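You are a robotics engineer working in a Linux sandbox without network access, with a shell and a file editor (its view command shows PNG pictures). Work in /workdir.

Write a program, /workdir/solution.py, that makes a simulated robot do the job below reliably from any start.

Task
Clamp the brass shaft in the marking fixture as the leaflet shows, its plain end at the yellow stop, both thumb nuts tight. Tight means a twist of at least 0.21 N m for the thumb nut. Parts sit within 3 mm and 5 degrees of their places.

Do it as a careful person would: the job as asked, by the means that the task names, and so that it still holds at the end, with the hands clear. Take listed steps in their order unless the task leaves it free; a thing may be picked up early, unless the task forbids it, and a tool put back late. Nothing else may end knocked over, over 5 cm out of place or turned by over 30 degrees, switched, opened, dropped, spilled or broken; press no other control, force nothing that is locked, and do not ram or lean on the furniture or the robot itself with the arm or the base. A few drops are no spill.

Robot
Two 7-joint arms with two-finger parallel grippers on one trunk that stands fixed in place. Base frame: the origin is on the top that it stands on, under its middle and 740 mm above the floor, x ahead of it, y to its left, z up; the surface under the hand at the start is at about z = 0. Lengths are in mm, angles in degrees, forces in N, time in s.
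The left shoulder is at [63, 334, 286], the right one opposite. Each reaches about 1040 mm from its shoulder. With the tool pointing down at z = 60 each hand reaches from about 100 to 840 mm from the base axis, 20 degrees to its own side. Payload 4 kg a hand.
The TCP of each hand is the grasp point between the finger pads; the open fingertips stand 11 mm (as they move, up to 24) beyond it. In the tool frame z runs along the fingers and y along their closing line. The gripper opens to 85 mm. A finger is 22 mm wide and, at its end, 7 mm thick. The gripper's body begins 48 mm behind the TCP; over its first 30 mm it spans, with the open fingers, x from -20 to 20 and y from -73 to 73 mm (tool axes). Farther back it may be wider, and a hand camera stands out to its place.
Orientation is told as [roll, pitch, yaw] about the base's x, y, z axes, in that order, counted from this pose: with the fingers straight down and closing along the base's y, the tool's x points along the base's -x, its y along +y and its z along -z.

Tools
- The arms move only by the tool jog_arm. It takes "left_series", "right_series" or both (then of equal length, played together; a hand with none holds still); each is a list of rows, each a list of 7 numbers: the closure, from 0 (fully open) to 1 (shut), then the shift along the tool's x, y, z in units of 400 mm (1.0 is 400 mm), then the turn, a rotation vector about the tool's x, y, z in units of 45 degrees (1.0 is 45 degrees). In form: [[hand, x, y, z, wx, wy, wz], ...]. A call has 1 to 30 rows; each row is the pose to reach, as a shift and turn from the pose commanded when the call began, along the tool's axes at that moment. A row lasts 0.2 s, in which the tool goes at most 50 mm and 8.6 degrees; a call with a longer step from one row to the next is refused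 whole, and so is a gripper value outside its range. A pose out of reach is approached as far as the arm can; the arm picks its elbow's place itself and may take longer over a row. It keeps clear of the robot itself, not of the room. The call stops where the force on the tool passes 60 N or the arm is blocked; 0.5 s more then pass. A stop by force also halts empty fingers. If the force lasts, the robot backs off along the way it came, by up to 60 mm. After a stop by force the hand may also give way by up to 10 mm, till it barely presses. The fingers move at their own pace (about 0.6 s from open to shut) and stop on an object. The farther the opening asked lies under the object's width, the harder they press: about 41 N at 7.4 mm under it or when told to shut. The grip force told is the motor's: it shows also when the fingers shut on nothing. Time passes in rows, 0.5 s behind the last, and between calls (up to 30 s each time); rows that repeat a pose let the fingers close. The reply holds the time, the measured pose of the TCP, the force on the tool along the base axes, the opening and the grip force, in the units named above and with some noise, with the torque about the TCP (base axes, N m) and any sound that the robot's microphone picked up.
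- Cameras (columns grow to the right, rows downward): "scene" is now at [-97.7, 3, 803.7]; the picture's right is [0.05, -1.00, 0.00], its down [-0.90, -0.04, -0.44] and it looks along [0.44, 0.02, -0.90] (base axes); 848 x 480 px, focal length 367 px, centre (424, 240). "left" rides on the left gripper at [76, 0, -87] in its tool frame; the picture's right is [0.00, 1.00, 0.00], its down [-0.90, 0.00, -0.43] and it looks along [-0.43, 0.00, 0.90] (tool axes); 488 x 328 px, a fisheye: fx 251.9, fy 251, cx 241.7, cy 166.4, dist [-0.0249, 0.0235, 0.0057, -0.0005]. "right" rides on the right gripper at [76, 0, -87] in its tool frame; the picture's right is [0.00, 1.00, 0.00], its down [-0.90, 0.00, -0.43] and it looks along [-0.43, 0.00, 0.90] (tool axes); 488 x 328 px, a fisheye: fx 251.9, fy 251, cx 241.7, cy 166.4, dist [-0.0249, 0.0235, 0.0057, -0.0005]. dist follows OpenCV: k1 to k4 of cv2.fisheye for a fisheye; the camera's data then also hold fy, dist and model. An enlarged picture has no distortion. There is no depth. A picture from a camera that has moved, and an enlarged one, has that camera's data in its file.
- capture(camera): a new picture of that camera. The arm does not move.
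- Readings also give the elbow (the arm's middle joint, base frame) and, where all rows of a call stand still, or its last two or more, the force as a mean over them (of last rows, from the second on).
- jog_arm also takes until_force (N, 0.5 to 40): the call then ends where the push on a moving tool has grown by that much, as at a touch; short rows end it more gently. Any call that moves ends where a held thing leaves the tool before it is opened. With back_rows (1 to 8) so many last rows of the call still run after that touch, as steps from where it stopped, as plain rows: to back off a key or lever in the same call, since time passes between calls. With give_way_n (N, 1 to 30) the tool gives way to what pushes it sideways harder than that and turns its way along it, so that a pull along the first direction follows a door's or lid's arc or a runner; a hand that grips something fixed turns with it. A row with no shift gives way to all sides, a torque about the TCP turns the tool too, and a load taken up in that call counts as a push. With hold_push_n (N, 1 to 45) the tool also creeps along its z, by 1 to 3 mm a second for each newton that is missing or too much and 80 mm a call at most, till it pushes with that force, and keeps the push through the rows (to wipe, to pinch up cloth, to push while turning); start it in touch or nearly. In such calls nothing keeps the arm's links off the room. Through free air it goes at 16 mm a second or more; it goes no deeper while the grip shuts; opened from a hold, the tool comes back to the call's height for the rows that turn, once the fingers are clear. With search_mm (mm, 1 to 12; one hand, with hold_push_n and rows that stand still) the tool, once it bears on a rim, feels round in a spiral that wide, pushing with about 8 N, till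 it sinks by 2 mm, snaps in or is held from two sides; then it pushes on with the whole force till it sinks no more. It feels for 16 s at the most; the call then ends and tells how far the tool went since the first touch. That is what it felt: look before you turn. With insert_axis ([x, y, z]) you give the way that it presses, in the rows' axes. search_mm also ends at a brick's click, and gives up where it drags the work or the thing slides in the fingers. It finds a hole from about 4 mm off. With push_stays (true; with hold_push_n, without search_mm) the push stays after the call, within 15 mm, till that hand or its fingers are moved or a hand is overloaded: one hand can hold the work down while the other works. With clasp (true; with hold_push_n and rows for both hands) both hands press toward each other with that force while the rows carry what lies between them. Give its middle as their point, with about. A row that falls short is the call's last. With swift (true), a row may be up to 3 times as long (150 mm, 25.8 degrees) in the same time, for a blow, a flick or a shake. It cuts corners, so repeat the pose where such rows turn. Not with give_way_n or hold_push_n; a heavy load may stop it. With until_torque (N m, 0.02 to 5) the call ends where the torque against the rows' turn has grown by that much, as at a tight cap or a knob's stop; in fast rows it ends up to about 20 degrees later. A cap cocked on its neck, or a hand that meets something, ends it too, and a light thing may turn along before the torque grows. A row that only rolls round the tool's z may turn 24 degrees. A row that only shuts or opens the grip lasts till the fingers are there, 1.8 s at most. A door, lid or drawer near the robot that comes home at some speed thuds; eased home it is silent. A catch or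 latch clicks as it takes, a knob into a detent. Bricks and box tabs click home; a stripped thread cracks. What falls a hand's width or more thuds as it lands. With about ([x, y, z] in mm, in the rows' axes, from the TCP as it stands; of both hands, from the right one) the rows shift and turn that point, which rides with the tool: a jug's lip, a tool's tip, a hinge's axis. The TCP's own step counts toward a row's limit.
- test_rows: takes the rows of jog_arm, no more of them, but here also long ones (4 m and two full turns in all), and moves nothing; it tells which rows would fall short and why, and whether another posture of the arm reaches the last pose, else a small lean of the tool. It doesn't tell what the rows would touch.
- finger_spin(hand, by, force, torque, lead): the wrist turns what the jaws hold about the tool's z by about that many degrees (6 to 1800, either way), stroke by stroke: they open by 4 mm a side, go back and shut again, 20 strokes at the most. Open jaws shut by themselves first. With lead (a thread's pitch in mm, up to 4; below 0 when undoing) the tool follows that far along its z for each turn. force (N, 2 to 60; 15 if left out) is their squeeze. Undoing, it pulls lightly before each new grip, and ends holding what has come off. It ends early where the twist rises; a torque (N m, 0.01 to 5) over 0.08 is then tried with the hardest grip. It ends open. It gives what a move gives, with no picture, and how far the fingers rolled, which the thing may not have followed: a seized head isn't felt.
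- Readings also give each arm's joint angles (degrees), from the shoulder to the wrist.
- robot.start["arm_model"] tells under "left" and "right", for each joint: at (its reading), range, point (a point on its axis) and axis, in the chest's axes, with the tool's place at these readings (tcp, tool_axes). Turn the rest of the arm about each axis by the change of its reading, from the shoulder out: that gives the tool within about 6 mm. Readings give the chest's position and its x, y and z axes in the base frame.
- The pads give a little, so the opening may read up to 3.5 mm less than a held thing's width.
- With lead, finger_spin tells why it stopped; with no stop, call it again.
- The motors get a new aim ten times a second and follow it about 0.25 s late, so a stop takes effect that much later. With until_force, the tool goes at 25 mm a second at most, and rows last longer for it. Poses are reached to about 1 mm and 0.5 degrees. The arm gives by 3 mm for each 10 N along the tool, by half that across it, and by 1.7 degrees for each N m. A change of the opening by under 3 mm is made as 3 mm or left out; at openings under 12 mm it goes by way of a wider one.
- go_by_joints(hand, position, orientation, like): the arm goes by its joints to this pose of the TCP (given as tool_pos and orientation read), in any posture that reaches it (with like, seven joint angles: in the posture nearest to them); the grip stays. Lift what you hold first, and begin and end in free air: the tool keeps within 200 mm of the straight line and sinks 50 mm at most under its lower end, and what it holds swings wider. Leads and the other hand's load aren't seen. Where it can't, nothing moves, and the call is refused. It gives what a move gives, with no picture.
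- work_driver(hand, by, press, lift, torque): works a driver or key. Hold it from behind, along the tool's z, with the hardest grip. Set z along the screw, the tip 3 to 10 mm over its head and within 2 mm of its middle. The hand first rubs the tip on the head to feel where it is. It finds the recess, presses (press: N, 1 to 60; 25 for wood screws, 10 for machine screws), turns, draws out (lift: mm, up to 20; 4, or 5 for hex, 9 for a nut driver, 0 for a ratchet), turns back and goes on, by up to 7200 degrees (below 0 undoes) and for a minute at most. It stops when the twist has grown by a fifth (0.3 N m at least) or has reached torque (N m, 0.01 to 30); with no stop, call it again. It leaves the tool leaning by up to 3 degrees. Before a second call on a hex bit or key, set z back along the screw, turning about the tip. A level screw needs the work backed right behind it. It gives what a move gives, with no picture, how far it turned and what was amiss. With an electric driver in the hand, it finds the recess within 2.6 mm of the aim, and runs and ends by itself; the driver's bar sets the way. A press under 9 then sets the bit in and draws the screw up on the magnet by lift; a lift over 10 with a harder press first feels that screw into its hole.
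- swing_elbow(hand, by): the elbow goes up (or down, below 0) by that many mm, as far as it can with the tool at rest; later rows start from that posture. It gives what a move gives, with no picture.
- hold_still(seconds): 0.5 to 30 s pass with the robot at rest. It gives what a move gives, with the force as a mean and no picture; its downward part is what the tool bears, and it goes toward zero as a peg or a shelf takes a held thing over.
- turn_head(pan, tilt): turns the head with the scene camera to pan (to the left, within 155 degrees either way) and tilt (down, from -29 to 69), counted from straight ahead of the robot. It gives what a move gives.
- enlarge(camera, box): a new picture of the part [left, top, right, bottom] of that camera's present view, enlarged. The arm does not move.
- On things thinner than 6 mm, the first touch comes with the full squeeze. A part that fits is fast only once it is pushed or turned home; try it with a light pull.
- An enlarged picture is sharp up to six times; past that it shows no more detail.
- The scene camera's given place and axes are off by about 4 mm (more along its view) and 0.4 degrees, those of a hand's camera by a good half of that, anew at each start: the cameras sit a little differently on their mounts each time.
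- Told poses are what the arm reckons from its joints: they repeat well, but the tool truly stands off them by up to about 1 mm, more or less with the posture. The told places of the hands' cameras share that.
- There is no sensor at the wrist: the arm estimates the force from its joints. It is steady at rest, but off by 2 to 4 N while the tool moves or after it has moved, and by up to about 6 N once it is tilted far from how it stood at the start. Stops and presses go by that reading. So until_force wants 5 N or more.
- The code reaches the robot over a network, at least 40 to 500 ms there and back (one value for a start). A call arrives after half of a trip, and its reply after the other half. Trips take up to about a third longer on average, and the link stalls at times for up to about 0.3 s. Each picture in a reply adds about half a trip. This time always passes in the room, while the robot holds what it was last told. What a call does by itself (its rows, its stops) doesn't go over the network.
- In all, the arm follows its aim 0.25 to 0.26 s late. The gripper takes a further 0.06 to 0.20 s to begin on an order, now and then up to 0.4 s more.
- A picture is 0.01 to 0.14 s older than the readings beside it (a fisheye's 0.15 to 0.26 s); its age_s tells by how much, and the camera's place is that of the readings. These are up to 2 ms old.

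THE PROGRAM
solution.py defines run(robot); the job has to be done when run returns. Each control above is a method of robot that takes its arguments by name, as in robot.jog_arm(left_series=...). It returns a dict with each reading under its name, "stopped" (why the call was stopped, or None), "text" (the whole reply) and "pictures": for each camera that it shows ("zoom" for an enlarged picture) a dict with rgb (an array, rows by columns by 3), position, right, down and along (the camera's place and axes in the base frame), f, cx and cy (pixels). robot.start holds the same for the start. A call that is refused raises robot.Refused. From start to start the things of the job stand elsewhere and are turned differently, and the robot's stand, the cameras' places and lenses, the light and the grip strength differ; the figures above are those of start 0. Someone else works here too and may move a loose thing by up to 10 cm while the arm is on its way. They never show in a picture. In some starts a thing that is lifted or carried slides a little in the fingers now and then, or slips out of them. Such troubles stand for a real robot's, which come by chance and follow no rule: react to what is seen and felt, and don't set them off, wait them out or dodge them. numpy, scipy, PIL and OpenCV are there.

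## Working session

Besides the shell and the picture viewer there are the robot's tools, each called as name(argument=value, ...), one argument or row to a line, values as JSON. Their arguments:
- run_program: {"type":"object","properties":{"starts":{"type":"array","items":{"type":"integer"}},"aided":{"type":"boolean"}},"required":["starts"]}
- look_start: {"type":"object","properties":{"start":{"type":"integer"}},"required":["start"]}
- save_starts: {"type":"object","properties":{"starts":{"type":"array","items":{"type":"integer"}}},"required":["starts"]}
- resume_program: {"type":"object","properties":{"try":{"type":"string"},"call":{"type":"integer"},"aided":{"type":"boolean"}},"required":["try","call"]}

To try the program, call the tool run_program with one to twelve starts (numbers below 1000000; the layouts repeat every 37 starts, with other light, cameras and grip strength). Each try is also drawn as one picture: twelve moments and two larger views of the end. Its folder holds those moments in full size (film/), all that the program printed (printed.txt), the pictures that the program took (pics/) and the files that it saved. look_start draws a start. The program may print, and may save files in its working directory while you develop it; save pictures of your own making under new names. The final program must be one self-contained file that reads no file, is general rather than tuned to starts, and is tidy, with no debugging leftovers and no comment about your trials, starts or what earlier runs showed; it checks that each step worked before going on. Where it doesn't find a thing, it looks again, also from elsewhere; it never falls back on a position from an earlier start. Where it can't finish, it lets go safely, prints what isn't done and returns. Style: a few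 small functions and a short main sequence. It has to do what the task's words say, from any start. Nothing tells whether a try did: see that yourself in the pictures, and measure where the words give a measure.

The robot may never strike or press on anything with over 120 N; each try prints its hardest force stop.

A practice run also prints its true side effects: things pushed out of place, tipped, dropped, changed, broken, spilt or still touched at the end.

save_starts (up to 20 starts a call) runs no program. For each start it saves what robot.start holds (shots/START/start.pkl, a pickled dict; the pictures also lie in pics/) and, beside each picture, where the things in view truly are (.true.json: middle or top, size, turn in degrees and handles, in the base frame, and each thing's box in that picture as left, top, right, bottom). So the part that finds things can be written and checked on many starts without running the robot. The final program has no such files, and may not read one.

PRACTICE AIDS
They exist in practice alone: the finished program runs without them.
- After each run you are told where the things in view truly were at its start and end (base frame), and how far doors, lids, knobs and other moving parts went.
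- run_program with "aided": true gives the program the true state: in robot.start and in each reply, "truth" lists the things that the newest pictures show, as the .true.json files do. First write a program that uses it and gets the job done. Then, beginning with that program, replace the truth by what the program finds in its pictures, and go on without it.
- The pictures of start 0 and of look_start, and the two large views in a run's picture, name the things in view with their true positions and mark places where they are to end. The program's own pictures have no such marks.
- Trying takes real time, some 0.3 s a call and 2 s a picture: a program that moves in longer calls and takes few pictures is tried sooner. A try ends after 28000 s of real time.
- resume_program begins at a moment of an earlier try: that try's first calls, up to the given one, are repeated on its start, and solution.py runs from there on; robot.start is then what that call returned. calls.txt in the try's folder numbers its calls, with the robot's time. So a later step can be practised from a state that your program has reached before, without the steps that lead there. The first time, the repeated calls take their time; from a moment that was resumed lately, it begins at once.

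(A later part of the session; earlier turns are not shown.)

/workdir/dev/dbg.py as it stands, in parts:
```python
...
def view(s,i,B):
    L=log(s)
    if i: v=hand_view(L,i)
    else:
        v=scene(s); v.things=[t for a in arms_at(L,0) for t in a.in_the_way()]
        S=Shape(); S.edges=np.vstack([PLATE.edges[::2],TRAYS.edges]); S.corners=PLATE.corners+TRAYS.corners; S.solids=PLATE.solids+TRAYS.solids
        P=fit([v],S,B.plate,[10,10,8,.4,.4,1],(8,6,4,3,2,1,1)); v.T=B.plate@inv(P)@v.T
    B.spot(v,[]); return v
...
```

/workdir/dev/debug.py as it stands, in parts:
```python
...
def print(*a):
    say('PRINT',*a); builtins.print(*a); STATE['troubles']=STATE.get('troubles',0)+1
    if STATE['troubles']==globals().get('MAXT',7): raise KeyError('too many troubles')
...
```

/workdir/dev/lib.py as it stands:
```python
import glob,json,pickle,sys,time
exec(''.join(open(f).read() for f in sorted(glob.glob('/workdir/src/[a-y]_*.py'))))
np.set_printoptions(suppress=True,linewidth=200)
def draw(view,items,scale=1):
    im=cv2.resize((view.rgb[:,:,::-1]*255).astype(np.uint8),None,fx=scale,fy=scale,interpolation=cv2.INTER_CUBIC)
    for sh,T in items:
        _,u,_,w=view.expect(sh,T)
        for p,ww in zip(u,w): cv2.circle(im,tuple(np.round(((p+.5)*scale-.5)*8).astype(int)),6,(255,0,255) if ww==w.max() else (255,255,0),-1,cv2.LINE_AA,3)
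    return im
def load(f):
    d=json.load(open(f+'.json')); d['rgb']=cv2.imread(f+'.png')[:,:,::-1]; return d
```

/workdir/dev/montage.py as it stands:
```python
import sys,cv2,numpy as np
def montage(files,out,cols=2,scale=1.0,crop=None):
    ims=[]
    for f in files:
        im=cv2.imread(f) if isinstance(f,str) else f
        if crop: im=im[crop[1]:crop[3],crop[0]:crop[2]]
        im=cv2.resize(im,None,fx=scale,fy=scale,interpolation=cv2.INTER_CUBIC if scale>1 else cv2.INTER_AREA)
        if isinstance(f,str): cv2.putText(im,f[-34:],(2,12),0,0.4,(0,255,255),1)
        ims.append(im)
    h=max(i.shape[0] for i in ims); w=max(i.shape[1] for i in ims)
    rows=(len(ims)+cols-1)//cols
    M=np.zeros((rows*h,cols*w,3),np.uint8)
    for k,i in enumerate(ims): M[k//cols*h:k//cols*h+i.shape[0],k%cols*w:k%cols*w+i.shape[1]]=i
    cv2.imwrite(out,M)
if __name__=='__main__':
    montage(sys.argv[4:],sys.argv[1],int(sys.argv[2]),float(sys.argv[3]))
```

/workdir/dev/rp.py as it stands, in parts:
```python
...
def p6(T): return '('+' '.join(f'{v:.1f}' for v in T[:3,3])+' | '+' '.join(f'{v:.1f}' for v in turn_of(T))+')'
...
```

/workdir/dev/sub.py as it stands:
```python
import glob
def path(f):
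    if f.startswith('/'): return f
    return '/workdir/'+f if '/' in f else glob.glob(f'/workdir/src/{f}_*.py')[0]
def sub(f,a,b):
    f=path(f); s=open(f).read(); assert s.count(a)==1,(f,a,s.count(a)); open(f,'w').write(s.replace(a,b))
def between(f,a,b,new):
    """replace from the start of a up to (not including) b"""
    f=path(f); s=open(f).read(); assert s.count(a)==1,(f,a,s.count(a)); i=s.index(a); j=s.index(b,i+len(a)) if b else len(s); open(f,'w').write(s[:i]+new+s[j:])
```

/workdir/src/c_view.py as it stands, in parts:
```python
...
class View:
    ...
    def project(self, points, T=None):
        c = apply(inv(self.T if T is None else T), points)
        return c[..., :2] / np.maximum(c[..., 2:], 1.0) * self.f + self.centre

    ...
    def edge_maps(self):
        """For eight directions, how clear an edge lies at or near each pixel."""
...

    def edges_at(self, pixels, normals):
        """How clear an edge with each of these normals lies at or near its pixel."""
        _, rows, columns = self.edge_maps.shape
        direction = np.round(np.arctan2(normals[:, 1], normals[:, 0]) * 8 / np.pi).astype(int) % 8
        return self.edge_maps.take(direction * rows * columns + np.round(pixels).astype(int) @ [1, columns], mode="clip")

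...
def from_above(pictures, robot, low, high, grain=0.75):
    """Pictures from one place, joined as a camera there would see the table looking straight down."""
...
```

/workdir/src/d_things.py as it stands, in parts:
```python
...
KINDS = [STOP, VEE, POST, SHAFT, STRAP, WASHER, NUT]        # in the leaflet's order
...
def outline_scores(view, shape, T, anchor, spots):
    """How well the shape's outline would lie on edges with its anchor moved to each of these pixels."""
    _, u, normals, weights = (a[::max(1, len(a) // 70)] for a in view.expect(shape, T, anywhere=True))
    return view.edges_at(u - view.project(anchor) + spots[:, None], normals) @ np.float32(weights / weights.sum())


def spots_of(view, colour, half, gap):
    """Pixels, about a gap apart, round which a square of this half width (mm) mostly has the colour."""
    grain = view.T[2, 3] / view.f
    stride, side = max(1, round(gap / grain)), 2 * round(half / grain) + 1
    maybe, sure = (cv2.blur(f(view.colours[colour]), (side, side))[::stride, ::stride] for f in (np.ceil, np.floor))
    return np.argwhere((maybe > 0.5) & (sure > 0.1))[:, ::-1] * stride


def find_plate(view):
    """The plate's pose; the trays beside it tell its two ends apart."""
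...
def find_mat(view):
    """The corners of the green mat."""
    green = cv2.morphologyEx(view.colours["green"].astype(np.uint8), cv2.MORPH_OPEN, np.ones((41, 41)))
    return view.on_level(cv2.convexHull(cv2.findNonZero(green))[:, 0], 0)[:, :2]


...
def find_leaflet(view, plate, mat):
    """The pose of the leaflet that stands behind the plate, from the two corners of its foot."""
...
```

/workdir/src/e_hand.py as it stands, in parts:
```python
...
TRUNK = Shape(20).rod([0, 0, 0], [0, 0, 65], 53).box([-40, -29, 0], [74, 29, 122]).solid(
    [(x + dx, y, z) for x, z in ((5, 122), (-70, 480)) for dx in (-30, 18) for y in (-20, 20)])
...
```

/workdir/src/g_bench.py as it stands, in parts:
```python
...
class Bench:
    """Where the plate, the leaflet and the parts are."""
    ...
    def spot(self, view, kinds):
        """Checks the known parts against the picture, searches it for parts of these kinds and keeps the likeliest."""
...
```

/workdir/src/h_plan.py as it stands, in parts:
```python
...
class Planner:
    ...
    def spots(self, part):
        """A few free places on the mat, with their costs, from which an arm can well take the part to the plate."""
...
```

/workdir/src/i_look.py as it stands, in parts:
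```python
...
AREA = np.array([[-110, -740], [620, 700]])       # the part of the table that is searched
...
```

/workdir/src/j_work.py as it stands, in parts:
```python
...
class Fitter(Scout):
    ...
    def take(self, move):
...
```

run_program(
  starts=[1,2,3,5,14,21,25,29],
  aided=true,
)

```text
start 1: the program ran to its end; ended at 1604 s after 614 calls; force stops 0; side effects: none; picture: runs/026_start1/film.png
truly, at the start (base frame, mm): end stop middle [190.0, -40.0, 26.0], turned -169.0 degrees; turned brass shaft middle [325.0, -463.0, 23.0], turned -90.0 degrees; vee block middle [310.0, 199.0, 21.0], turned -39.0 degrees; heel post middle [167.0, 55.0, 27.0], turned 107.0 degrees; clamp strap middle [412.0, -376.0, 8.0], turned 122.0 degrees; thick washer middle [273.0, -398.0, 9.0], turned -90.0 degrees; vee block middle [201.0, -293.0, 21.0], turned 74.0 degrees; heel post middle [434.0, -118.0, 27.0], turned 123.0 degrees; clamp strap middle [101.0, -423.0, 8.0], turned -69.0 degrees; thick washer middle [253.0, -452.0, 13.0], turned -94.0 degrees; thumb nut middle [156.0, -438.0, 8.0], turned 165.0 degrees; thumb nut middle [222.0, -549.0, 11.0], turned 31.0 degrees; leaflet middle [576.0, -260.0, 133.0], turned -91.0 degrees
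truly, at the end (base frame, mm): end stop middle [280.0, -281.0, 33.0], turned 90.0 degrees; turned brass shaft middle [280.0, -198.0, 49.0], turned -90.0 degrees; vee block middle [280.0, -255.0, 28.0], turned -90.0 degrees; heel post middle [343.0, -155.0, 34.0], turned 107.0 degrees; clamp strap middle [312.0, -255.0, 68.0], turned -90.0 degrees; thick washer middle [309.0, -155.0, 78.0], turned -90.0 degrees; vee block middle [280.0, -155.0, 28.0], turned 90.0 degrees; heel post middle [343.0, -255.0, 34.0], turned 153.0 degrees; clamp strap middle [311.0, -155.0, 68.0], turned -91.0 degrees; thick washer middle [309.0, -255.0, 78.0], turned -83.0 degrees; thumb nut middle [309.0, -255.0, 88.0], turned -127.0 degrees; thumb nut middle [309.0, -155.0, 88.0], turned 46.0 degrees
Trying again: the left arm did not arrive (None).
Trying again: the left arm did not arrive (None).
Trying again: the right arm did not arrive (None).
Trying again: no way was found to bring the thumb nut to its place.
Trying again: no way was found to bring the thumb nut to its place.
The shaft is clamped and both thumb nuts are tight.

start 2: the program did not end by itself; ended at 37 s after 21 calls; force stops 0; side effects: none; picture: runs/026_start2/film.png
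truly, at the start (base frame, mm): end stop middle [41.0, 196.0, 26.0], turned 163.0 degrees; turned brass shaft middle [275.0, -213.0, 23.0], turned -90.0 degrees; vee block middle [96.0, 223.0, 21.0], turned -25.0 degrees; heel post middle [116.0, 79.0, 27.0], turned 117.0 degrees; clamp strap middle [347.0, -156.0, 8.0], turned 25.0 degrees; thick washer middle [233.0, -140.0, 9.0], turned -102.0 degrees; vee block middle [393.0, 20.0, 21.0], turned -150.0 degrees; heel post middle [418.0, 319.0, 27.0], turned -126.0 degrees; clamp strap middle [141.0, 1.0, 8.0], turned 21.0 degrees; thick washer middle [227.0, -239.0, 9.0], turned -73.0 degrees; thumb nut middle [116.0, -195.0, 8.0], turned 82.0 degrees; thumb nut middle [141.0, -307.0, 8.0], turned -171.0 degrees; leaflet middle [561.0, 96.0, 133.0], turned -92.0 degrees
truly, at the end (base frame, mm): end stop middle [41.0, 196.0, 26.0], turned 163.0 degrees; turned brass shaft middle [275.0, -213.0, 23.0], turned -90.0 degrees; vee block middle [96.0, 223.0, 21.0], turned -25.0 degrees; heel post middle [116.0, 79.0, 27.0], turned 117.0 degrees; clamp strap middle [347.0, -156.0, 8.0], turned 25.0 degrees; thick washer middle [233.0, -140.0, 9.0], turned -102.0 degrees; vee block middle [393.0, 20.0, 21.0], turned -150.0 degrees; heel post middle [418.0, 319.0, 27.0], turned -126.0 degrees; clamp strap middle [141.0, 1.0, 8.0], turned 21.0 degrees; thick washer middle [227.0, -239.0, 9.0], turned -73.0 degrees; thumb nut middle [116.0, -195.0, 8.0], turned 82.0 degrees; thumb nut middle [141.0, -307.0, 8.0], turned -171.0 degrees

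start 3: the program ran to its end; ended at 1503 s after 507 calls; force stops 0; side effects: none; picture: runs/026_start3/film.png
truly, at the start (base frame, mm): end stop middle [174.0, 177.0, 10.0], turned -45.0 degrees; turned brass shaft middle [275.0, -213.0, 23.0], turned -90.0 degrees; vee block middle [87.0, 190.0, 21.0], turned -32.0 degrees; heel post middle [137.0, 226.0, 27.0], turned 2.0 degrees; clamp strap middle [106.0, -111.0, 8.0], turned 22.0 degrees; thick washer middle [213.0, -149.0, 9.0], turned -91.0 degrees; vee block middle [404.0, 3.0, 21.0], turned -97.0 degrees; heel post middle [88.0, 410.0, 27.0], turned 162.0 degrees; clamp strap middle [420.0, -242.0, 8.0], turned 33.0 degrees; thick washer middle [229.0, -218.0, 9.0], turned -99.0 degrees; thumb nut middle [130.0, -201.0, 8.0], turned -15.0 degrees; thumb nut middle [144.0, -288.0, 8.0], turned -135.0 degrees; leaflet middle [539.0, 103.0, 133.0], turned -90.0 degrees
truly, at the end (base frame, mm): end stop middle [230.0, -31.0, 33.0], turned 90.0 degrees; turned brass shaft middle [230.0, 52.0, 49.0], turned -90.0 degrees; vee block middle [230.0, 95.0, 28.0], turned -90.0 degrees; heel post middle [292.0, -5.0, 34.0], turned 3.0 degrees; clamp strap middle [262.0, 94.0, 68.0], turned -90.0 degrees; thick washer middle [260.0, 95.0, 78.0], turned -91.0 degrees; vee block middle [230.0, -5.0, 28.0], turned -90.0 degrees; heel post middle [292.0, 95.0, 34.0], turned 162.0 degrees; clamp strap middle [262.0, -4.0, 68.0], turned -90.0 degrees; thick washer middle [259.0, -6.0, 78.0], turned -102.0 degrees; thumb nut middle [259.0, -5.0, 88.0], turned -47.0 degrees; thumb nut middle [259.0, 95.0, 88.0], turned 115.0 degrees
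Trying again: the fingers did not close squarely on the thumb nut.
The shaft is clamped and both thumb nuts are tight.

start 5: the program did not end by itself; ended at 41 s after 24 calls; force stops 0; side effects: none; picture: runs/026_start5/film.png
truly, at the start (base frame, mm): end stop middle [204.0, 79.0, 26.0], turned 146.0 degrees; turned brass shaft middle [275.0, -313.0, 23.0], turned -90.0 degrees; vee block middle [140.0, 37.0, 21.0], turned 52.0 degrees; heel post middle [160.0, 139.0, 9.0], turned 93.0 degrees; clamp strap middle [108.0, -487.0, 8.0], turned 4.0 degrees; thick washer middle [207.0, -255.0, 9.0], turned -88.0 degrees; vee block middle [356.0, 40.0, 21.0], turned 167.0 degrees; heel post middle [347.0, 336.0, 27.0], turned -135.0 degrees; clamp strap middle [383.0, -358.0, 8.0], turned 158.0 degrees; thick washer middle [222.0, -331.0, 9.0], turned -100.0 degrees; thumb nut middle [141.0, -344.0, 8.0], turned 31.0 degrees; thumb nut middle [213.0, -441.0, 8.0], turned -16.0 degrees; leaflet middle [510.0, -63.0, 133.0], turned -85.0 degrees
truly, at the end (base frame, mm): end stop middle [204.0, 79.0, 26.0], turned 146.0 degrees; turned brass shaft middle [275.0, -313.0, 23.0], turned -90.0 degrees; vee block middle [140.0, 37.0, 21.0], turned 52.0 degrees; heel post middle [160.0, 139.0, 9.0], turned 93.0 degrees; clamp strap middle [108.0, -487.0, 8.0], turned 4.0 degrees; thick washer middle [207.0, -255.0, 9.0], turned -88.0 degrees; vee block middle [356.0, 40.0, 21.0], turned 167.0 degrees; heel post middle [347.0, 336.0, 27.0], turned -135.0 degrees; clamp strap middle [383.0, -358.0, 8.0], turned 158.0 degrees; thick washer middle [222.0, -331.0, 9.0], turned -100.0 degrees; thumb nut middle [141.0, -344.0, 8.0],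 turned 31.0 degrees; thumb nut middle [213.0, -441.0, 8.0], turned -16.0 degrees

start 14: the program ran to its end; ended at 1625 s after 715 calls; force stops 0; side effects: none; picture: runs/026_start14/film.png
truly, at the start (base frame, mm): end stop middle [223.0, 90.0, 28.0], turned -90.0 degrees; turned brass shaft middle [353.0, -434.0, 18.0], turned -145.0 degrees; vee block middle [428.0, 103.0, 21.0], turned 86.0 degrees; heel post middle [126.0, -30.0, 27.0], turned -64.0 degrees; clamp strap middle [149.0, -323.0, 8.0], turned 0.0 degrees; thick washer middle [255.0, -381.0, 18.0], turned -90.0 degrees; vee block middle [356.0, 211.0, 21.0], turned -145.0 degrees; heel post middle [411.0, -207.0, 27.0], turned 142.0 degrees; clamp strap middle [415.0, -520.0, 8.0], turned -89.0 degrees; thick washer middle [251.0, -419.0, 9.0], turned -92.0 degrees; thumb nut middle [201.0, -526.0, 8.0], turned -114.0 degrees; thumb nut middle [293.0, -606.0, 8.0], turned 153.0 degrees; leaflet middle [577.0, -196.0, 133.0], turned -100.0 degrees
truly, at the end (base frame, mm): end stop middle [280.0, -281.0, 33.0], turned -90.0 degrees; turned brass shaft middle [280.0, -198.0, 49.0], turned -90.0 degrees; vee block middle [280.0, -255.0, 28.0], turned 90.0 degrees; heel post middle [343.0, -155.0, 34.0], turned -64.0 degrees; clamp strap middle [311.0, -154.0, 69.0], turned -90.0 degrees; thick washer middle [309.0, -255.0, 78.0], turned -48.0 degrees; vee block middle [280.0, -155.0, 28.0], turned -89.0 degrees; heel post middle [343.0, -255.0, 34.0], turned 172.0 degrees; clamp strap middle [311.0, -255.0, 68.0], turned -90.0 degrees; thick washer middle [310.0, -155.0, 79.0], turned -91.0 degrees; thumb nut middle [293.0, -606.0, 8.0], turned 153.0 degrees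; leaflet middle [577.0, -196.0, 133.0], turned -100.0 degrees
Trying again: the left arm did not arrive (stopped in row 29 (left hand): the held thing left the tool; the commanded pose is now the measured one).
Trying again: the end stop could not be made out.
Trying again: the end stop could not be made out.
Trying again: the end stop could not be made out.
Trying again: the end stop could not be made out.
Trying again: the fingers did not close squarely on the strap.
Trying again: no way was found to bring the thumb nut to its place.
CRASH : {trouble}.")
    ~~~~~^^^^^^^^^^^^^^^^^^^^^^^^^^^^^
  File "solution.py", line 1611, in print
    if STATE['troubles']==globals().get('MAXT',7): raise KeyError('too many troubles')
                                                   ^^^^^^^^^^^^^^^^^^^^^^^^^^^^^^^^^^^
KeyError: 'too many troubles'

start 21: the program ran to its end; ended at 1902 s after 785 calls; force stops 0; side effects: none; picture: runs/026_start21/film.png
truly, at the start (base frame, mm): end stop middle [360.0, 38.0, 26.0], turned 113.0 degrees; turned brass shaft middle [376.0, -333.0, 13.0], turned -2.0 degrees; vee block middle [436.0, 190.0, 21.0], turned 62.0 degrees; heel post middle [161.0, 192.0, 9.0], turned -86.0 degrees; clamp strap middle [385.0, -237.0, 8.0], turned -21.0 degrees; thick washer middle [197.0, -245.0, 13.0], turned -104.0 degrees; vee block middle [41.0, 127.0, 21.0], turned 77.0 degrees; heel post middle [73.0, 79.0, 27.0], turned 98.0 degrees; clamp strap middle [376.0, -132.0, 8.0], turned -59.0 degrees; thick washer middle [227.0, -315.0, 9.0], turned -88.0 degrees; thumb nut middle [395.0, -211.0, 23.0], turned -165.0 degrees; thumb nut middle [347.0, -387.0, 8.0], turned 104.0 degrees; leaflet middle [531.0, -79.0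, 133.0], turned -90.0 degrees
truly, at the end (base frame, mm): end stop middle [230.0, -130.0, 33.0], turned 90.0 degrees; turned brass shaft middle [230.0, -46.0, 49.0], turned -90.0 degrees; vee block middle [230.0, -105.0, 28.0], turned 90.0 degrees; heel post middle [292.0, -5.0, 34.0], turned 69.0 degrees; clamp strap middle [262.0, -105.0, 68.0], turned -91.0 degrees; thick washer middle [259.0, -5.0, 78.0], turned -165.0 degrees; vee block middle [230.0, -5.0, 28.0], turned 90.0 degrees; heel post middle [292.0, -105.0, 34.0], turned 98.0 degrees; clamp strap middle [261.0, -5.0, 68.0], turned -90.0 degrees; thick washer middle [259.0, -105.0, 78.0], turned -89.0 degrees; thumb nut middle [259.0, -5.0, 88.0], turned 70.0 degrees; thumb nut middle [259.0, -105.0, 88.0], turned 158.0 degrees
Trying again: the right arm did not arrive (stopped in row 4 (right hand): the held thing left the tool; the commanded pose is now the measured one).
Trying again: the right arm found no clear path.
Trying again: the strap did not go down to its place.
Trying again: the left arm did not arrive (stopped in row 2 (left hand): the held thing left the tool; the commanded pose is now the measured one).
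The shaft is clamped and both thumb nuts are tight.

start 25: the program ran to its end; ended at 220 s after 89 calls; force stops 0; side effects: none; picture: runs/026_start25/film.png
truly, at the start (base frame, mm): end stop middle [213.0, 21.0, 10.0], turned 86.0 degrees; turned brass shaft middle [325.0, -463.0, 23.0], turned -90.0 degrees; vee block middle [197.0, 169.0, 21.0], turned 79.0 degrees; heel post middle [428.0, -38.0, 27.0], turned 158.0 degrees; clamp strap middle [125.0, -438.0, 8.0], turned -125.0 degrees; thick washer middle [277.0, -384.0, 9.0], turned -78.0 degrees; vee block middle [414.0, -357.0, 21.0], turned -38.0 degrees; heel post middle [293.0, -280.0, 34.0], turned 174.0 degrees; clamp strap middle [419.0, -465.0, 8.0], turned 57.0 degrees; thick washer middle [272.0, -458.0, 9.0], turned -95.0 degrees; thumb nut middle [159.0, -403.0, 8.0], turned 87.0 degrees; thumb nut middle [180.0, -571.0, 8.0], turned -37.0 degrees; leaflet middle [598.0, -309.0, 133.0], turned -92.0 degrees
truly, at the end (base frame, mm): end stop middle [121.0, -140.0, 26.0], turned -120.0 degrees; turned brass shaft middle [325.0, -463.0, 23.0], turned -90.0 degrees; vee block middle [197.0, 169.0, 21.0], turned 79.0 degrees; heel post middle [428.0, -38.0, 27.0], turned 158.0 degrees; clamp strap middle [125.0, -438.0, 8.0], turned -125.0 degrees; thick washer middle [277.0, -384.0, 9.0], turned -78.0 degrees; vee block middle [414.0, -357.0, 21.0], turned -38.0 degrees; heel post middle [293.0, -280.0, 34.0], turned 174.0 degrees; clamp strap middle [419.0, -465.0, 8.0], turned 57.0 degrees; thick washer middle [272.0, -458.0, 9.0], turned -95.0 degrees; thumb nut middle [159.0, -403.0, 8.0], turned 87.0 degrees; thumb nut middle [180.0, -571.0, 8.0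], turned -37.0 degrees
Trying again: the left arm found no clear path.
Trying again: the left arm found no clear path.
Trying again: the left arm found no clear path.
Trying again: the left arm found no clear path.
Trying again: the left arm found no clear path.
Trying again: the left arm found no clear path.
Trying again: the left arm found no clear path.
CRASH : {trouble}.")
    ~~~~~^^^^^^^^^^^^^^^^^^^^^^^^^^^^^
  File "solution.py", line 1611, in print
    if STATE['troubles']==globals().get('MAXT',7): raise KeyError('too many troubles')
                                                   ^^^^^^^^^^^^^^^^^^^^^^^^^^^^^^^^^^^
KeyError: 'too many troubles'

start 29: the program ran to its end; ended at 437 s after 196 calls; force stops 0; side effects: none; picture: runs/026_start29/film.png
truly, at the start (base frame, mm): end stop middle [155.0, -131.0, 26.0], turned -19.0 degrees; turned brass shaft middle [325.0, -463.0, 23.0], turned -90.0 degrees; vee block middle [413.0, -138.0, 21.0], turned 30.0 degrees; heel post middle [198.0, -23.0, 27.0], turned 136.0 degrees; clamp strap middle [413.0, -518.0, 8.0], turned -55.0 degrees; thick washer middle [282.0, -393.0, 9.0], turned -95.0 degrees; vee block middle [421.0, -260.0, 21.0], turned 96.0 degrees; heel post middle [460.0, 44.0, 27.0], turned -143.0 degrees; clamp strap middle [170.0, -583.0, 8.0], turned 104.0 degrees; thick washer middle [277.0, -479.0, 9.0], turned -66.0 degrees; thumb nut middle [156.0, -499.0, 8.0], turned -150.0 degrees; thumb nut middle [180.0, -516.0, 8.0], turned -170.0 degrees; leaflet middle [589.0, -203.0, 133.0], turned -89.0 degrees
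truly, at the end (base frame, mm): end stop middle [280.0, -280.0, 33.0], turned -90.0 degrees; turned brass shaft middle [325.0, -463.0, 23.0], turned -90.0 degrees; vee block middle [265.0, -178.0, 28.0], turned 89.0 degrees; heel post middle [198.0, -23.0, 27.0], turned 136.0 degrees; clamp strap middle [413.0, -518.0, 8.0], turned -55.0 degrees; thick washer middle [282.0, -393.0, 9.0], turned -95.0 degrees; vee block middle [280.0, -255.0, 28.0], turned -90.0 degrees; heel post middle [460.0, 44.0, 27.0], turned -143.0 degrees; clamp strap middle [170.0, -583.0, 8.0], turned 104.0 degrees; thick washer middle [277.0, -479.0, 9.0], turned -66.0 degrees; thumb nut middle [156.0, -499.0, 8.0], turned -150.0 degrees; thumb nut middle [180.0, -516.0, 8.0], turned -170.0 degrees
Trying again: the left arm did not arrive (stopped in row 13 (left hand): the held thing left the tool; the commanded pose is now the measured one).
Trying again: the left arm found no clear path.
Trying again: the left arm found no clear path.
Trying again: the left arm found no clear path.
Trying again: the left arm found no clear path.
Trying again: the left arm found no clear path.
Trying again: the left arm found no clear path.
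CRASH : {trouble}.")
    ~~~~~^^^^^^^^^^^^^^^^^^^^^^^^^^^^^
  File "solution.py", line 1611, in print
    if STATE['troubles']==globals().get('MAXT',7): raise KeyError('too many troubles')
                                                   ^^^^^^^^^^^^^^^^^^^^^^^^^^^^^^^^^^^
KeyError: 'too many troubles'
```

```bash
cd /workdir; ls runs/026_start2 runs/026_start5; for s in 2 5; do cat runs/026_start$s/printed.txt | tail; tail -5 runs/026_start$s/log.txt | cut -c1-250; tail -3 runs/026_start$s/calls.txt | cut -c1-200; done; free -m; for s in 1 3 14 21 25 29; do tail -1 runs/026_start$s/log.txt; done
```

```text
runs/026_start2:
calls.txt
film
film.png
log.txt
pics
printed.txt
solution.py
start.pkl

runs/026_start5:
calls.txt
film
film.png
log.txt
pics
printed.txt
solution.py
start.pkl
[18s c8] cal left mount (-3.0 -0.0 -1.6 | 0.0 0.0 0.1)
[31s c13] cal right mount (-0.5 2.0 -1.4 | 0.0 -0.0 -0.1)
19 35.3 s enlarge
20 36.1 s enlarge
21 36.7 s enlarge
[10s c5] go_by_joints stopped: None |  [504.4, 201.7, 330.2] [390.8, -241.6, 386.9]
[20s c8] go_by_joints stopped: None |  [504.4, 201.7, 330.2] [162.0, -558.2, 329.8]
[24s c11] cal right mount (0.2 1.5 -1.9 | 0.0 -0.0 -0.1)
[36s c16] cal left mount (2.7 -0.9 2.1 | -0.0 0.0 0.0)
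22 39.6 s enlarge
23 40.0 s enlarge
24 40.4 s enlarge
               total        used        free      shared  buff/cache   available
Mem:            3984         334        3691          13         165        3650
Swap:              0           0           0
[1604s c614] end real 2206
[1503s c507] end real 1945
[1625s c715] end real 2437
[1902s c785] end real 2779
[220s c89] end real 413
[437s c196] end real 783
```

```bash
cd /workdir; echo ---1; grep -n -B3 -A2 PRINT runs/026_start1/log.txt | cut -c1-210 | head -60; echo ---25; dev/lg 026_start25 FILL 22 200; echo ---29; dev/lg 026_start29 'held thing' 14 220
```

```text
---1
136-[576s c277] FILL strap
137-[576s c277] plan strap(97.9 -423.8 6.6 T6 s0.74) seat left w22 c8.2 L39/38 TRUE[3.1 0.8 1.4]T0
138-[585s c280] go_by_joints stopped: None |  [162.0, 559.0, 330.8] [162.0, -558.8, 330.2]
139:[598s c283] PRINT Trying again: the left arm did not arrive (None).
140-[602s c287] plan strap(97.9 -423.8 6.6 T6 s0.74) seat left w22 c11.2 L39/38 TRUE[3.1 0.8 1.4]T0
141:[603s c288] PRINT Trying again: the left arm did not arrive (None).
142-[620s c302] v046_spot  lack ['strap']
143-[625s c304] v047_spot  lack ['strap']
--
145-[627s c306] plan strap(101.8 -424.2 8.3 T0 s0.86) ASIDE right w22 c8.4 L45/45 TRUE[-0.8  1.2 -0.3]T0
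146-[640s c311] v049_spot strap(100.8 -423.6 8.2 T0 s0.93) nut(155.7 -438.7 8.3 T0 s0.73) lack []
147-[640s c311] plan strap(100.8 -423.6 8.2 T0 s0.93) ASIDE right w22 c7.2 L45/45 TRUE[ 0.2  0.6 -0.2]T0
148:[649s c313] PRINT Trying again: the right arm did not arrive (None).
149-[654s c317] plan strap(100.8 -423.6 8.2 T0 s0.93) ASIDE right w22 c8.3 L53/53 TRUE[ 0.2  0.6 -0.2]T0
150-[672s c322] v050_spot strap(100.6 -424.8 8.2 T0 s0.97) washer(270.1 -401.2 9.3 T0 s0.95) nut(154.9 -439.9 8.4 T0 s0.86) lack []
--
259-[1256s c520] v088_spot  lack []
260-[1256s c520] confirm nut(307.8 -253.9 90.2 T0 s0.00) SEATED  TRUE[ 1.2 -1.1 -2.2]T0
261-[1256s c520] FILL thumb nut
262:[1256s c520] PRINT Trying again: no way was found to bring the thumb nut to its place.
263:[1264s c524] PRINT Trying again: no way was found to bring the thumb nut to its place.
264-[1281s c531] go_by_joints stopped: None |  [161.8, 558.6, 330.1] [161.3, -558.1, 330.1]
265-[1282s c539] v089_spot nut(327.7 -144.0 33.2 T90 s0.41) lack ['thumb nut']
--
299-[1588s c606] finger_spin stopped: the twist at the wrist rose to the torque asked for | fingers rolled: 398.0 strokes: 5 [308.7, -154.9, 110.1] [160.7, -557.9, 329.9]
300-[1592s c610] v102_spot  lack []
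301-[1592s c610] confirm nut(308.0 -152.7 90.4 T0 s0.00) SEATED  TRUE[ 1.  -2.3 -2.4]T0
302:[1592s c610] PRINT The shaft is clamped and both thumb nuts are tight.
303-[1602s c613] go_by_joints stopped: None |  [162.0, 558.8, 330.7] [160.8, -557.9, 329.9]
304-[1604s c614] end real 2206
---25
c38 FILL end stop
c38 plan stop(214.6 17.5 9.7 T90 s1.03) ASIDE left w40 c0.8 L30/60 TRUE[-1.6 3.5 0.3]T90
c43 v004_spot stop(212.6 21.6 10.5 T90 s0.95)
c43 plan stop(212.6 21.6 10.5 T90 s0.95) ASIDE left w40 c-0.2 L30/60 TRUE[ 0.4 -0.6 -0.5]T90
c46 v005_spot stop(213.3 21.5 10.5 T90 s1.00)
c46 plan stop(213.3 21.5 10.5 T90 s1.00) ASIDE left w40 c-0.2 L30/60 TRUE[-0.3 -0.5 -0.5]T90
c50 touch left -0.2 moved [-0.2 -0.2 -6.4] dF [ 0.7 -0.4 0.3]
c51 grip 56 -> 32 w 40.1 moved [-0.1 -0.1 0.1] dF [0.1 0. 0.1]
c54 v006_hold slip (-0.4 -0.1 -0.3 | 0 -0.1 0.1) a0.98 w40.1 stop(213.1 21.5 55.3 T90 s1.00) ASIDE left w40 c-0.2 L30/60 TRUE[-0.1 -0.5 -0.3]T90
c54 took w 40.1
c58 v007_hold slip (-1.3 -0.1 1.4 | 0 0 0.1) a1.07 w40.1 stop(118.8 -141.8 56.0 T0 s1.00) ASIDE left w40 c-0.2 L30/60 TRUE[ 1.2 0.8 -1. ]T0
c60 touch left 3.4 moved [ -0.5 -0.4 -14.3] dF [-0.6 -0.2 1.3]
c64 v008_spot nut(158.5 -401.2 8.0 T0 s0.89) stop(120.3 -140.0 25.6 T0 s0.84) strap(124.6 -436.6 9.9 T10 s0.71)
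c64 confirm stop(120.3 -140.0 25.6 T0 s0.84) loose (-0.3 -0.2 -0.2 | 0 0 -0.6) TRUE[ 0.7 -0. 0.4]T0
c64 plan post(288.4 -281.0 45.3 T0 s0.83) ASIDE left w18 c3.2 L7/8 TRUE[ 4.6 1. -11.3]T0
c65 PRINT Trying again: the left arm found no clear path.
c69 PRINT Trying again: the left arm found no clear path.
c73 PRINT Trying again: the left arm found no clear path.
c77 PRINT Trying again: the left arm found no clear path.
c81 PRINT Trying again: the left arm found no clear path.
c85 PRINT Trying again: the left arm found no clear path.
c89 PRINT Trying again: the left arm found no clear path.
c89 Traceback (most recent call last):
---29
c122 jog_arm stopped: stopped in row 13 (left hand): the held thing left the tool; the commanded pose is now the measured one | heard: thud [279.0, -153.2, 91.1] [163.1, -557.8, 330.9]
c122 PRINT Trying again: the left arm did not arrive (stopped in row 13 (left hand): the held thing left the tool; the commanded pose is now the measured one).
c130 go_by_joints stopped: None | [162.4, 559.0, 328.8] [163.1, -557.8, 330.9]
c138 v019_spot washer(283.2 -392.7 9.9 T0 s0.96) washer(278.6 -479.1 9.9 T0 s0.92) block(265.5 -178.5 29.4 T90 s0.84) lack ['thumb nut']
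c140 v020_spot nut(96.0 365.0 12.0 T26 s0.62) nut(108.2 337.7 15.4 T90 s0.57) lack ['thumb nut']
c142 v021_spot strap(169.9 -582.3 10.0 T5 s0.88) nut(180.1 -516.1 8.9 T180 s0.77) nut(155.2 -498.8 8.9 T0 s0.69)
c142 plan block(265.5 -178.5 29.4 T90 s0.84) ASIDE left w40 c4.8 L30/60 TRUE[-0.5 0.5 -1.4]T90
c143 PRINT Trying again: the left arm found no clear path.
c154 v022_spot washer(283.2 -392.7 9.9 T0 s0.98) washer(278.6 -479.1 9.9 T0 s0.93) block(265.5 -178.5 29.4 T90 s0.84)
c156 v023_spot 
c158 v024_spot strap(170.0 -582.3 10.0 T5 s0.89)
c158 plan block(265.5 -178.5 29.4 T90 s0.84) ASIDE left w40 c4.1 L30/60 TRUE[-0.5 0.5 -1.4]T90
c158 PRINT Trying again: the left arm found no clear path.
c162 plan block(265.5 -178.5 29.4 T90 s0.84) ASIDE left w40 c4.2 L30/60 TRUE[-0.5 0.5 -1.4]T90
c162 PRINT Trying again: the left arm found no clear path.
```

```bash
cd /workdir; dev/py - <<'E'
from sub import *
sub('c','''    def edges_at(self, pixels, normals):
        """How clear an edge with each of these normals lies at or near its pixel."""''','''    def edges_at(self, pixels, normals, shifts=(0, 0)):
        """How clear an edge with each of these normals lies at or near its pixel, for each of the shifts."""''')
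sub('c','''        return self.edge_maps.take(direction * rows * columns + np.round(pixels).astype(int) @ [1, columns], mode="clip")''',
'''        places = direction * rows * columns + np.round(pixels).astype(int) @ [1, columns]
        return self.edge_maps.take(places + np.dot(shifts, [1, columns])[..., None], mode="clip")''')
sub('d',"view.edges_at(u - view.project(anchor) + spots[:, None], normals)","view.edges_at(u - view.project(anchor), normals, spots)")
E
cat dev/r1.py; cd dev; ./py - <<'E'
from rp import *
import resource
def rss(): return resource.getrusage(resource.RUSAGE_SELF).ru_maxrss//1024
d='/workdir/runs/026_start2/pics/'
fs=sorted(f[:-5] for f in glob.glob(d+'*zoom*.json') if not f.endswith('true.json'))[-6:]
pics=[load(f) for f in fs]
v=from_above(pics,[(TRUNK,np.eye(4))],*AREA); print('view',v.rgb.shape,rss())
v.colours; print('colours',rss())
v.edge_maps; print('edges',rss())
t=time.time(); P=find_plate(v); print('plate',rss(),time.time()-t,p6(P),len(spots_of(v,'grey',50,2)))
m=find_mat(v); L=find_leaflet(v,P,m); print('leaflet',rss())
B=Bench.__new__(Bench); B.plate,B.mat,B.leaflet,B.parts=P,m,L,[]
t=time.time(); B.spot(v,KINDS); print('spot',rss(),time.time()-t); print(*map(pp,B.parts))
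E
```

```text
from rp import *
np.set_printoptions(precision=1)
def why(P,arm,goal,held=None):
    room,(pieces,pads)=P.room([held.part] if held else ()),hand(arm.opening,arm.opening)
    if held:
        load = apply(inv(held.grasp), held.part.kind.shape.pieces)
        pieces, pads = np.vstack([pieces, load]), np.r_[pads, np.zeros(len(load))]
    a,b=arm.polar(arm.T,arm.q),arm.polar(goal,arm.posture(goal)[0]); print(a.round(),b.round(),arm.q,arm.posture(goal))
    def margin(*tools): return min(10, *(dist(T[:2, 3], end[:2, 3]) / 6 - 1 for T in tools for end in (arm.T, goal)))
    for radius,height in itertools.product((0,340,270),(0,210,330)):
        ends=[np.r_[c[:2],max(c[2],height),c[3:]] for c in (a,b)]
        stops=[a,ends[0],*(np.array([radius,c[1],c[2],0,0,c[5]]) for c in ends if radius),ends[1],b]
        legs=[arm.arc(*two) for two in itertools.pairwise(stops)]
        path,across=sum(legs,[]),slice(len(legs[0])-1,1-len(legs[-1]) or None)
        g=[room.gaps(np.hstack([apply(A, pieces), apply(B, pieces)]) - 6 * Z, pads + margin(A, B))[0] for A, B in itertools.pairwise(path[across])]
        post=arm.track(arm.q,path); other=[o for o in P.arms if o is not arm][0]
        print(radius,height,'gap',round(min(g),1),np.argmin(g),len(g),path[across][np.argmin(g)][:3,3].round(),'track',bool(post),post and [(i,round(gap_between(arm.limbs(q),other.parked))) for i,q in enumerate(post[across]) if not P.limbs_clear(arm,q,room)][:6])
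def state(r,n):
    D,arms,v=rec(r,n); B=bench_of(D.get('after') or D['before']); return D,B,arms,Planner(B,arms)
view (973, 1920, 3) 220
colours 329
edges 416
plate 416 3.6280879974365234 (251.0 47.4 18.0 | -0.0 0.0 0.3) 76032
leaflet 444
spot 444 12.97965955734253
nut(139.6 -303.6 7.5 T180 s1.06) washer(228.5 -136.2 12.8 T25 s0.96) strap(343.2 -152.2 7.5 T0 s0.96) stop(37.3 196.1 25.2 T0 s0.94) strap(137.8 3.3 7.5 T0 s0.93) nut(114.3 -192.0 7.5 T0 s0.92) washer(222.8 -233.8 12.9 T26 s0.89) block(92.0 223.4 20.2 T0 s0.87) post(112.8 80.2 26.7 T0 s0.85) post(410.9 320.3 26.7 T0 s0.85) block(390.0 23.5 18.9 T0 s0.84) shaft(275.1 -210.9 17.7 T90 s0.83)
```

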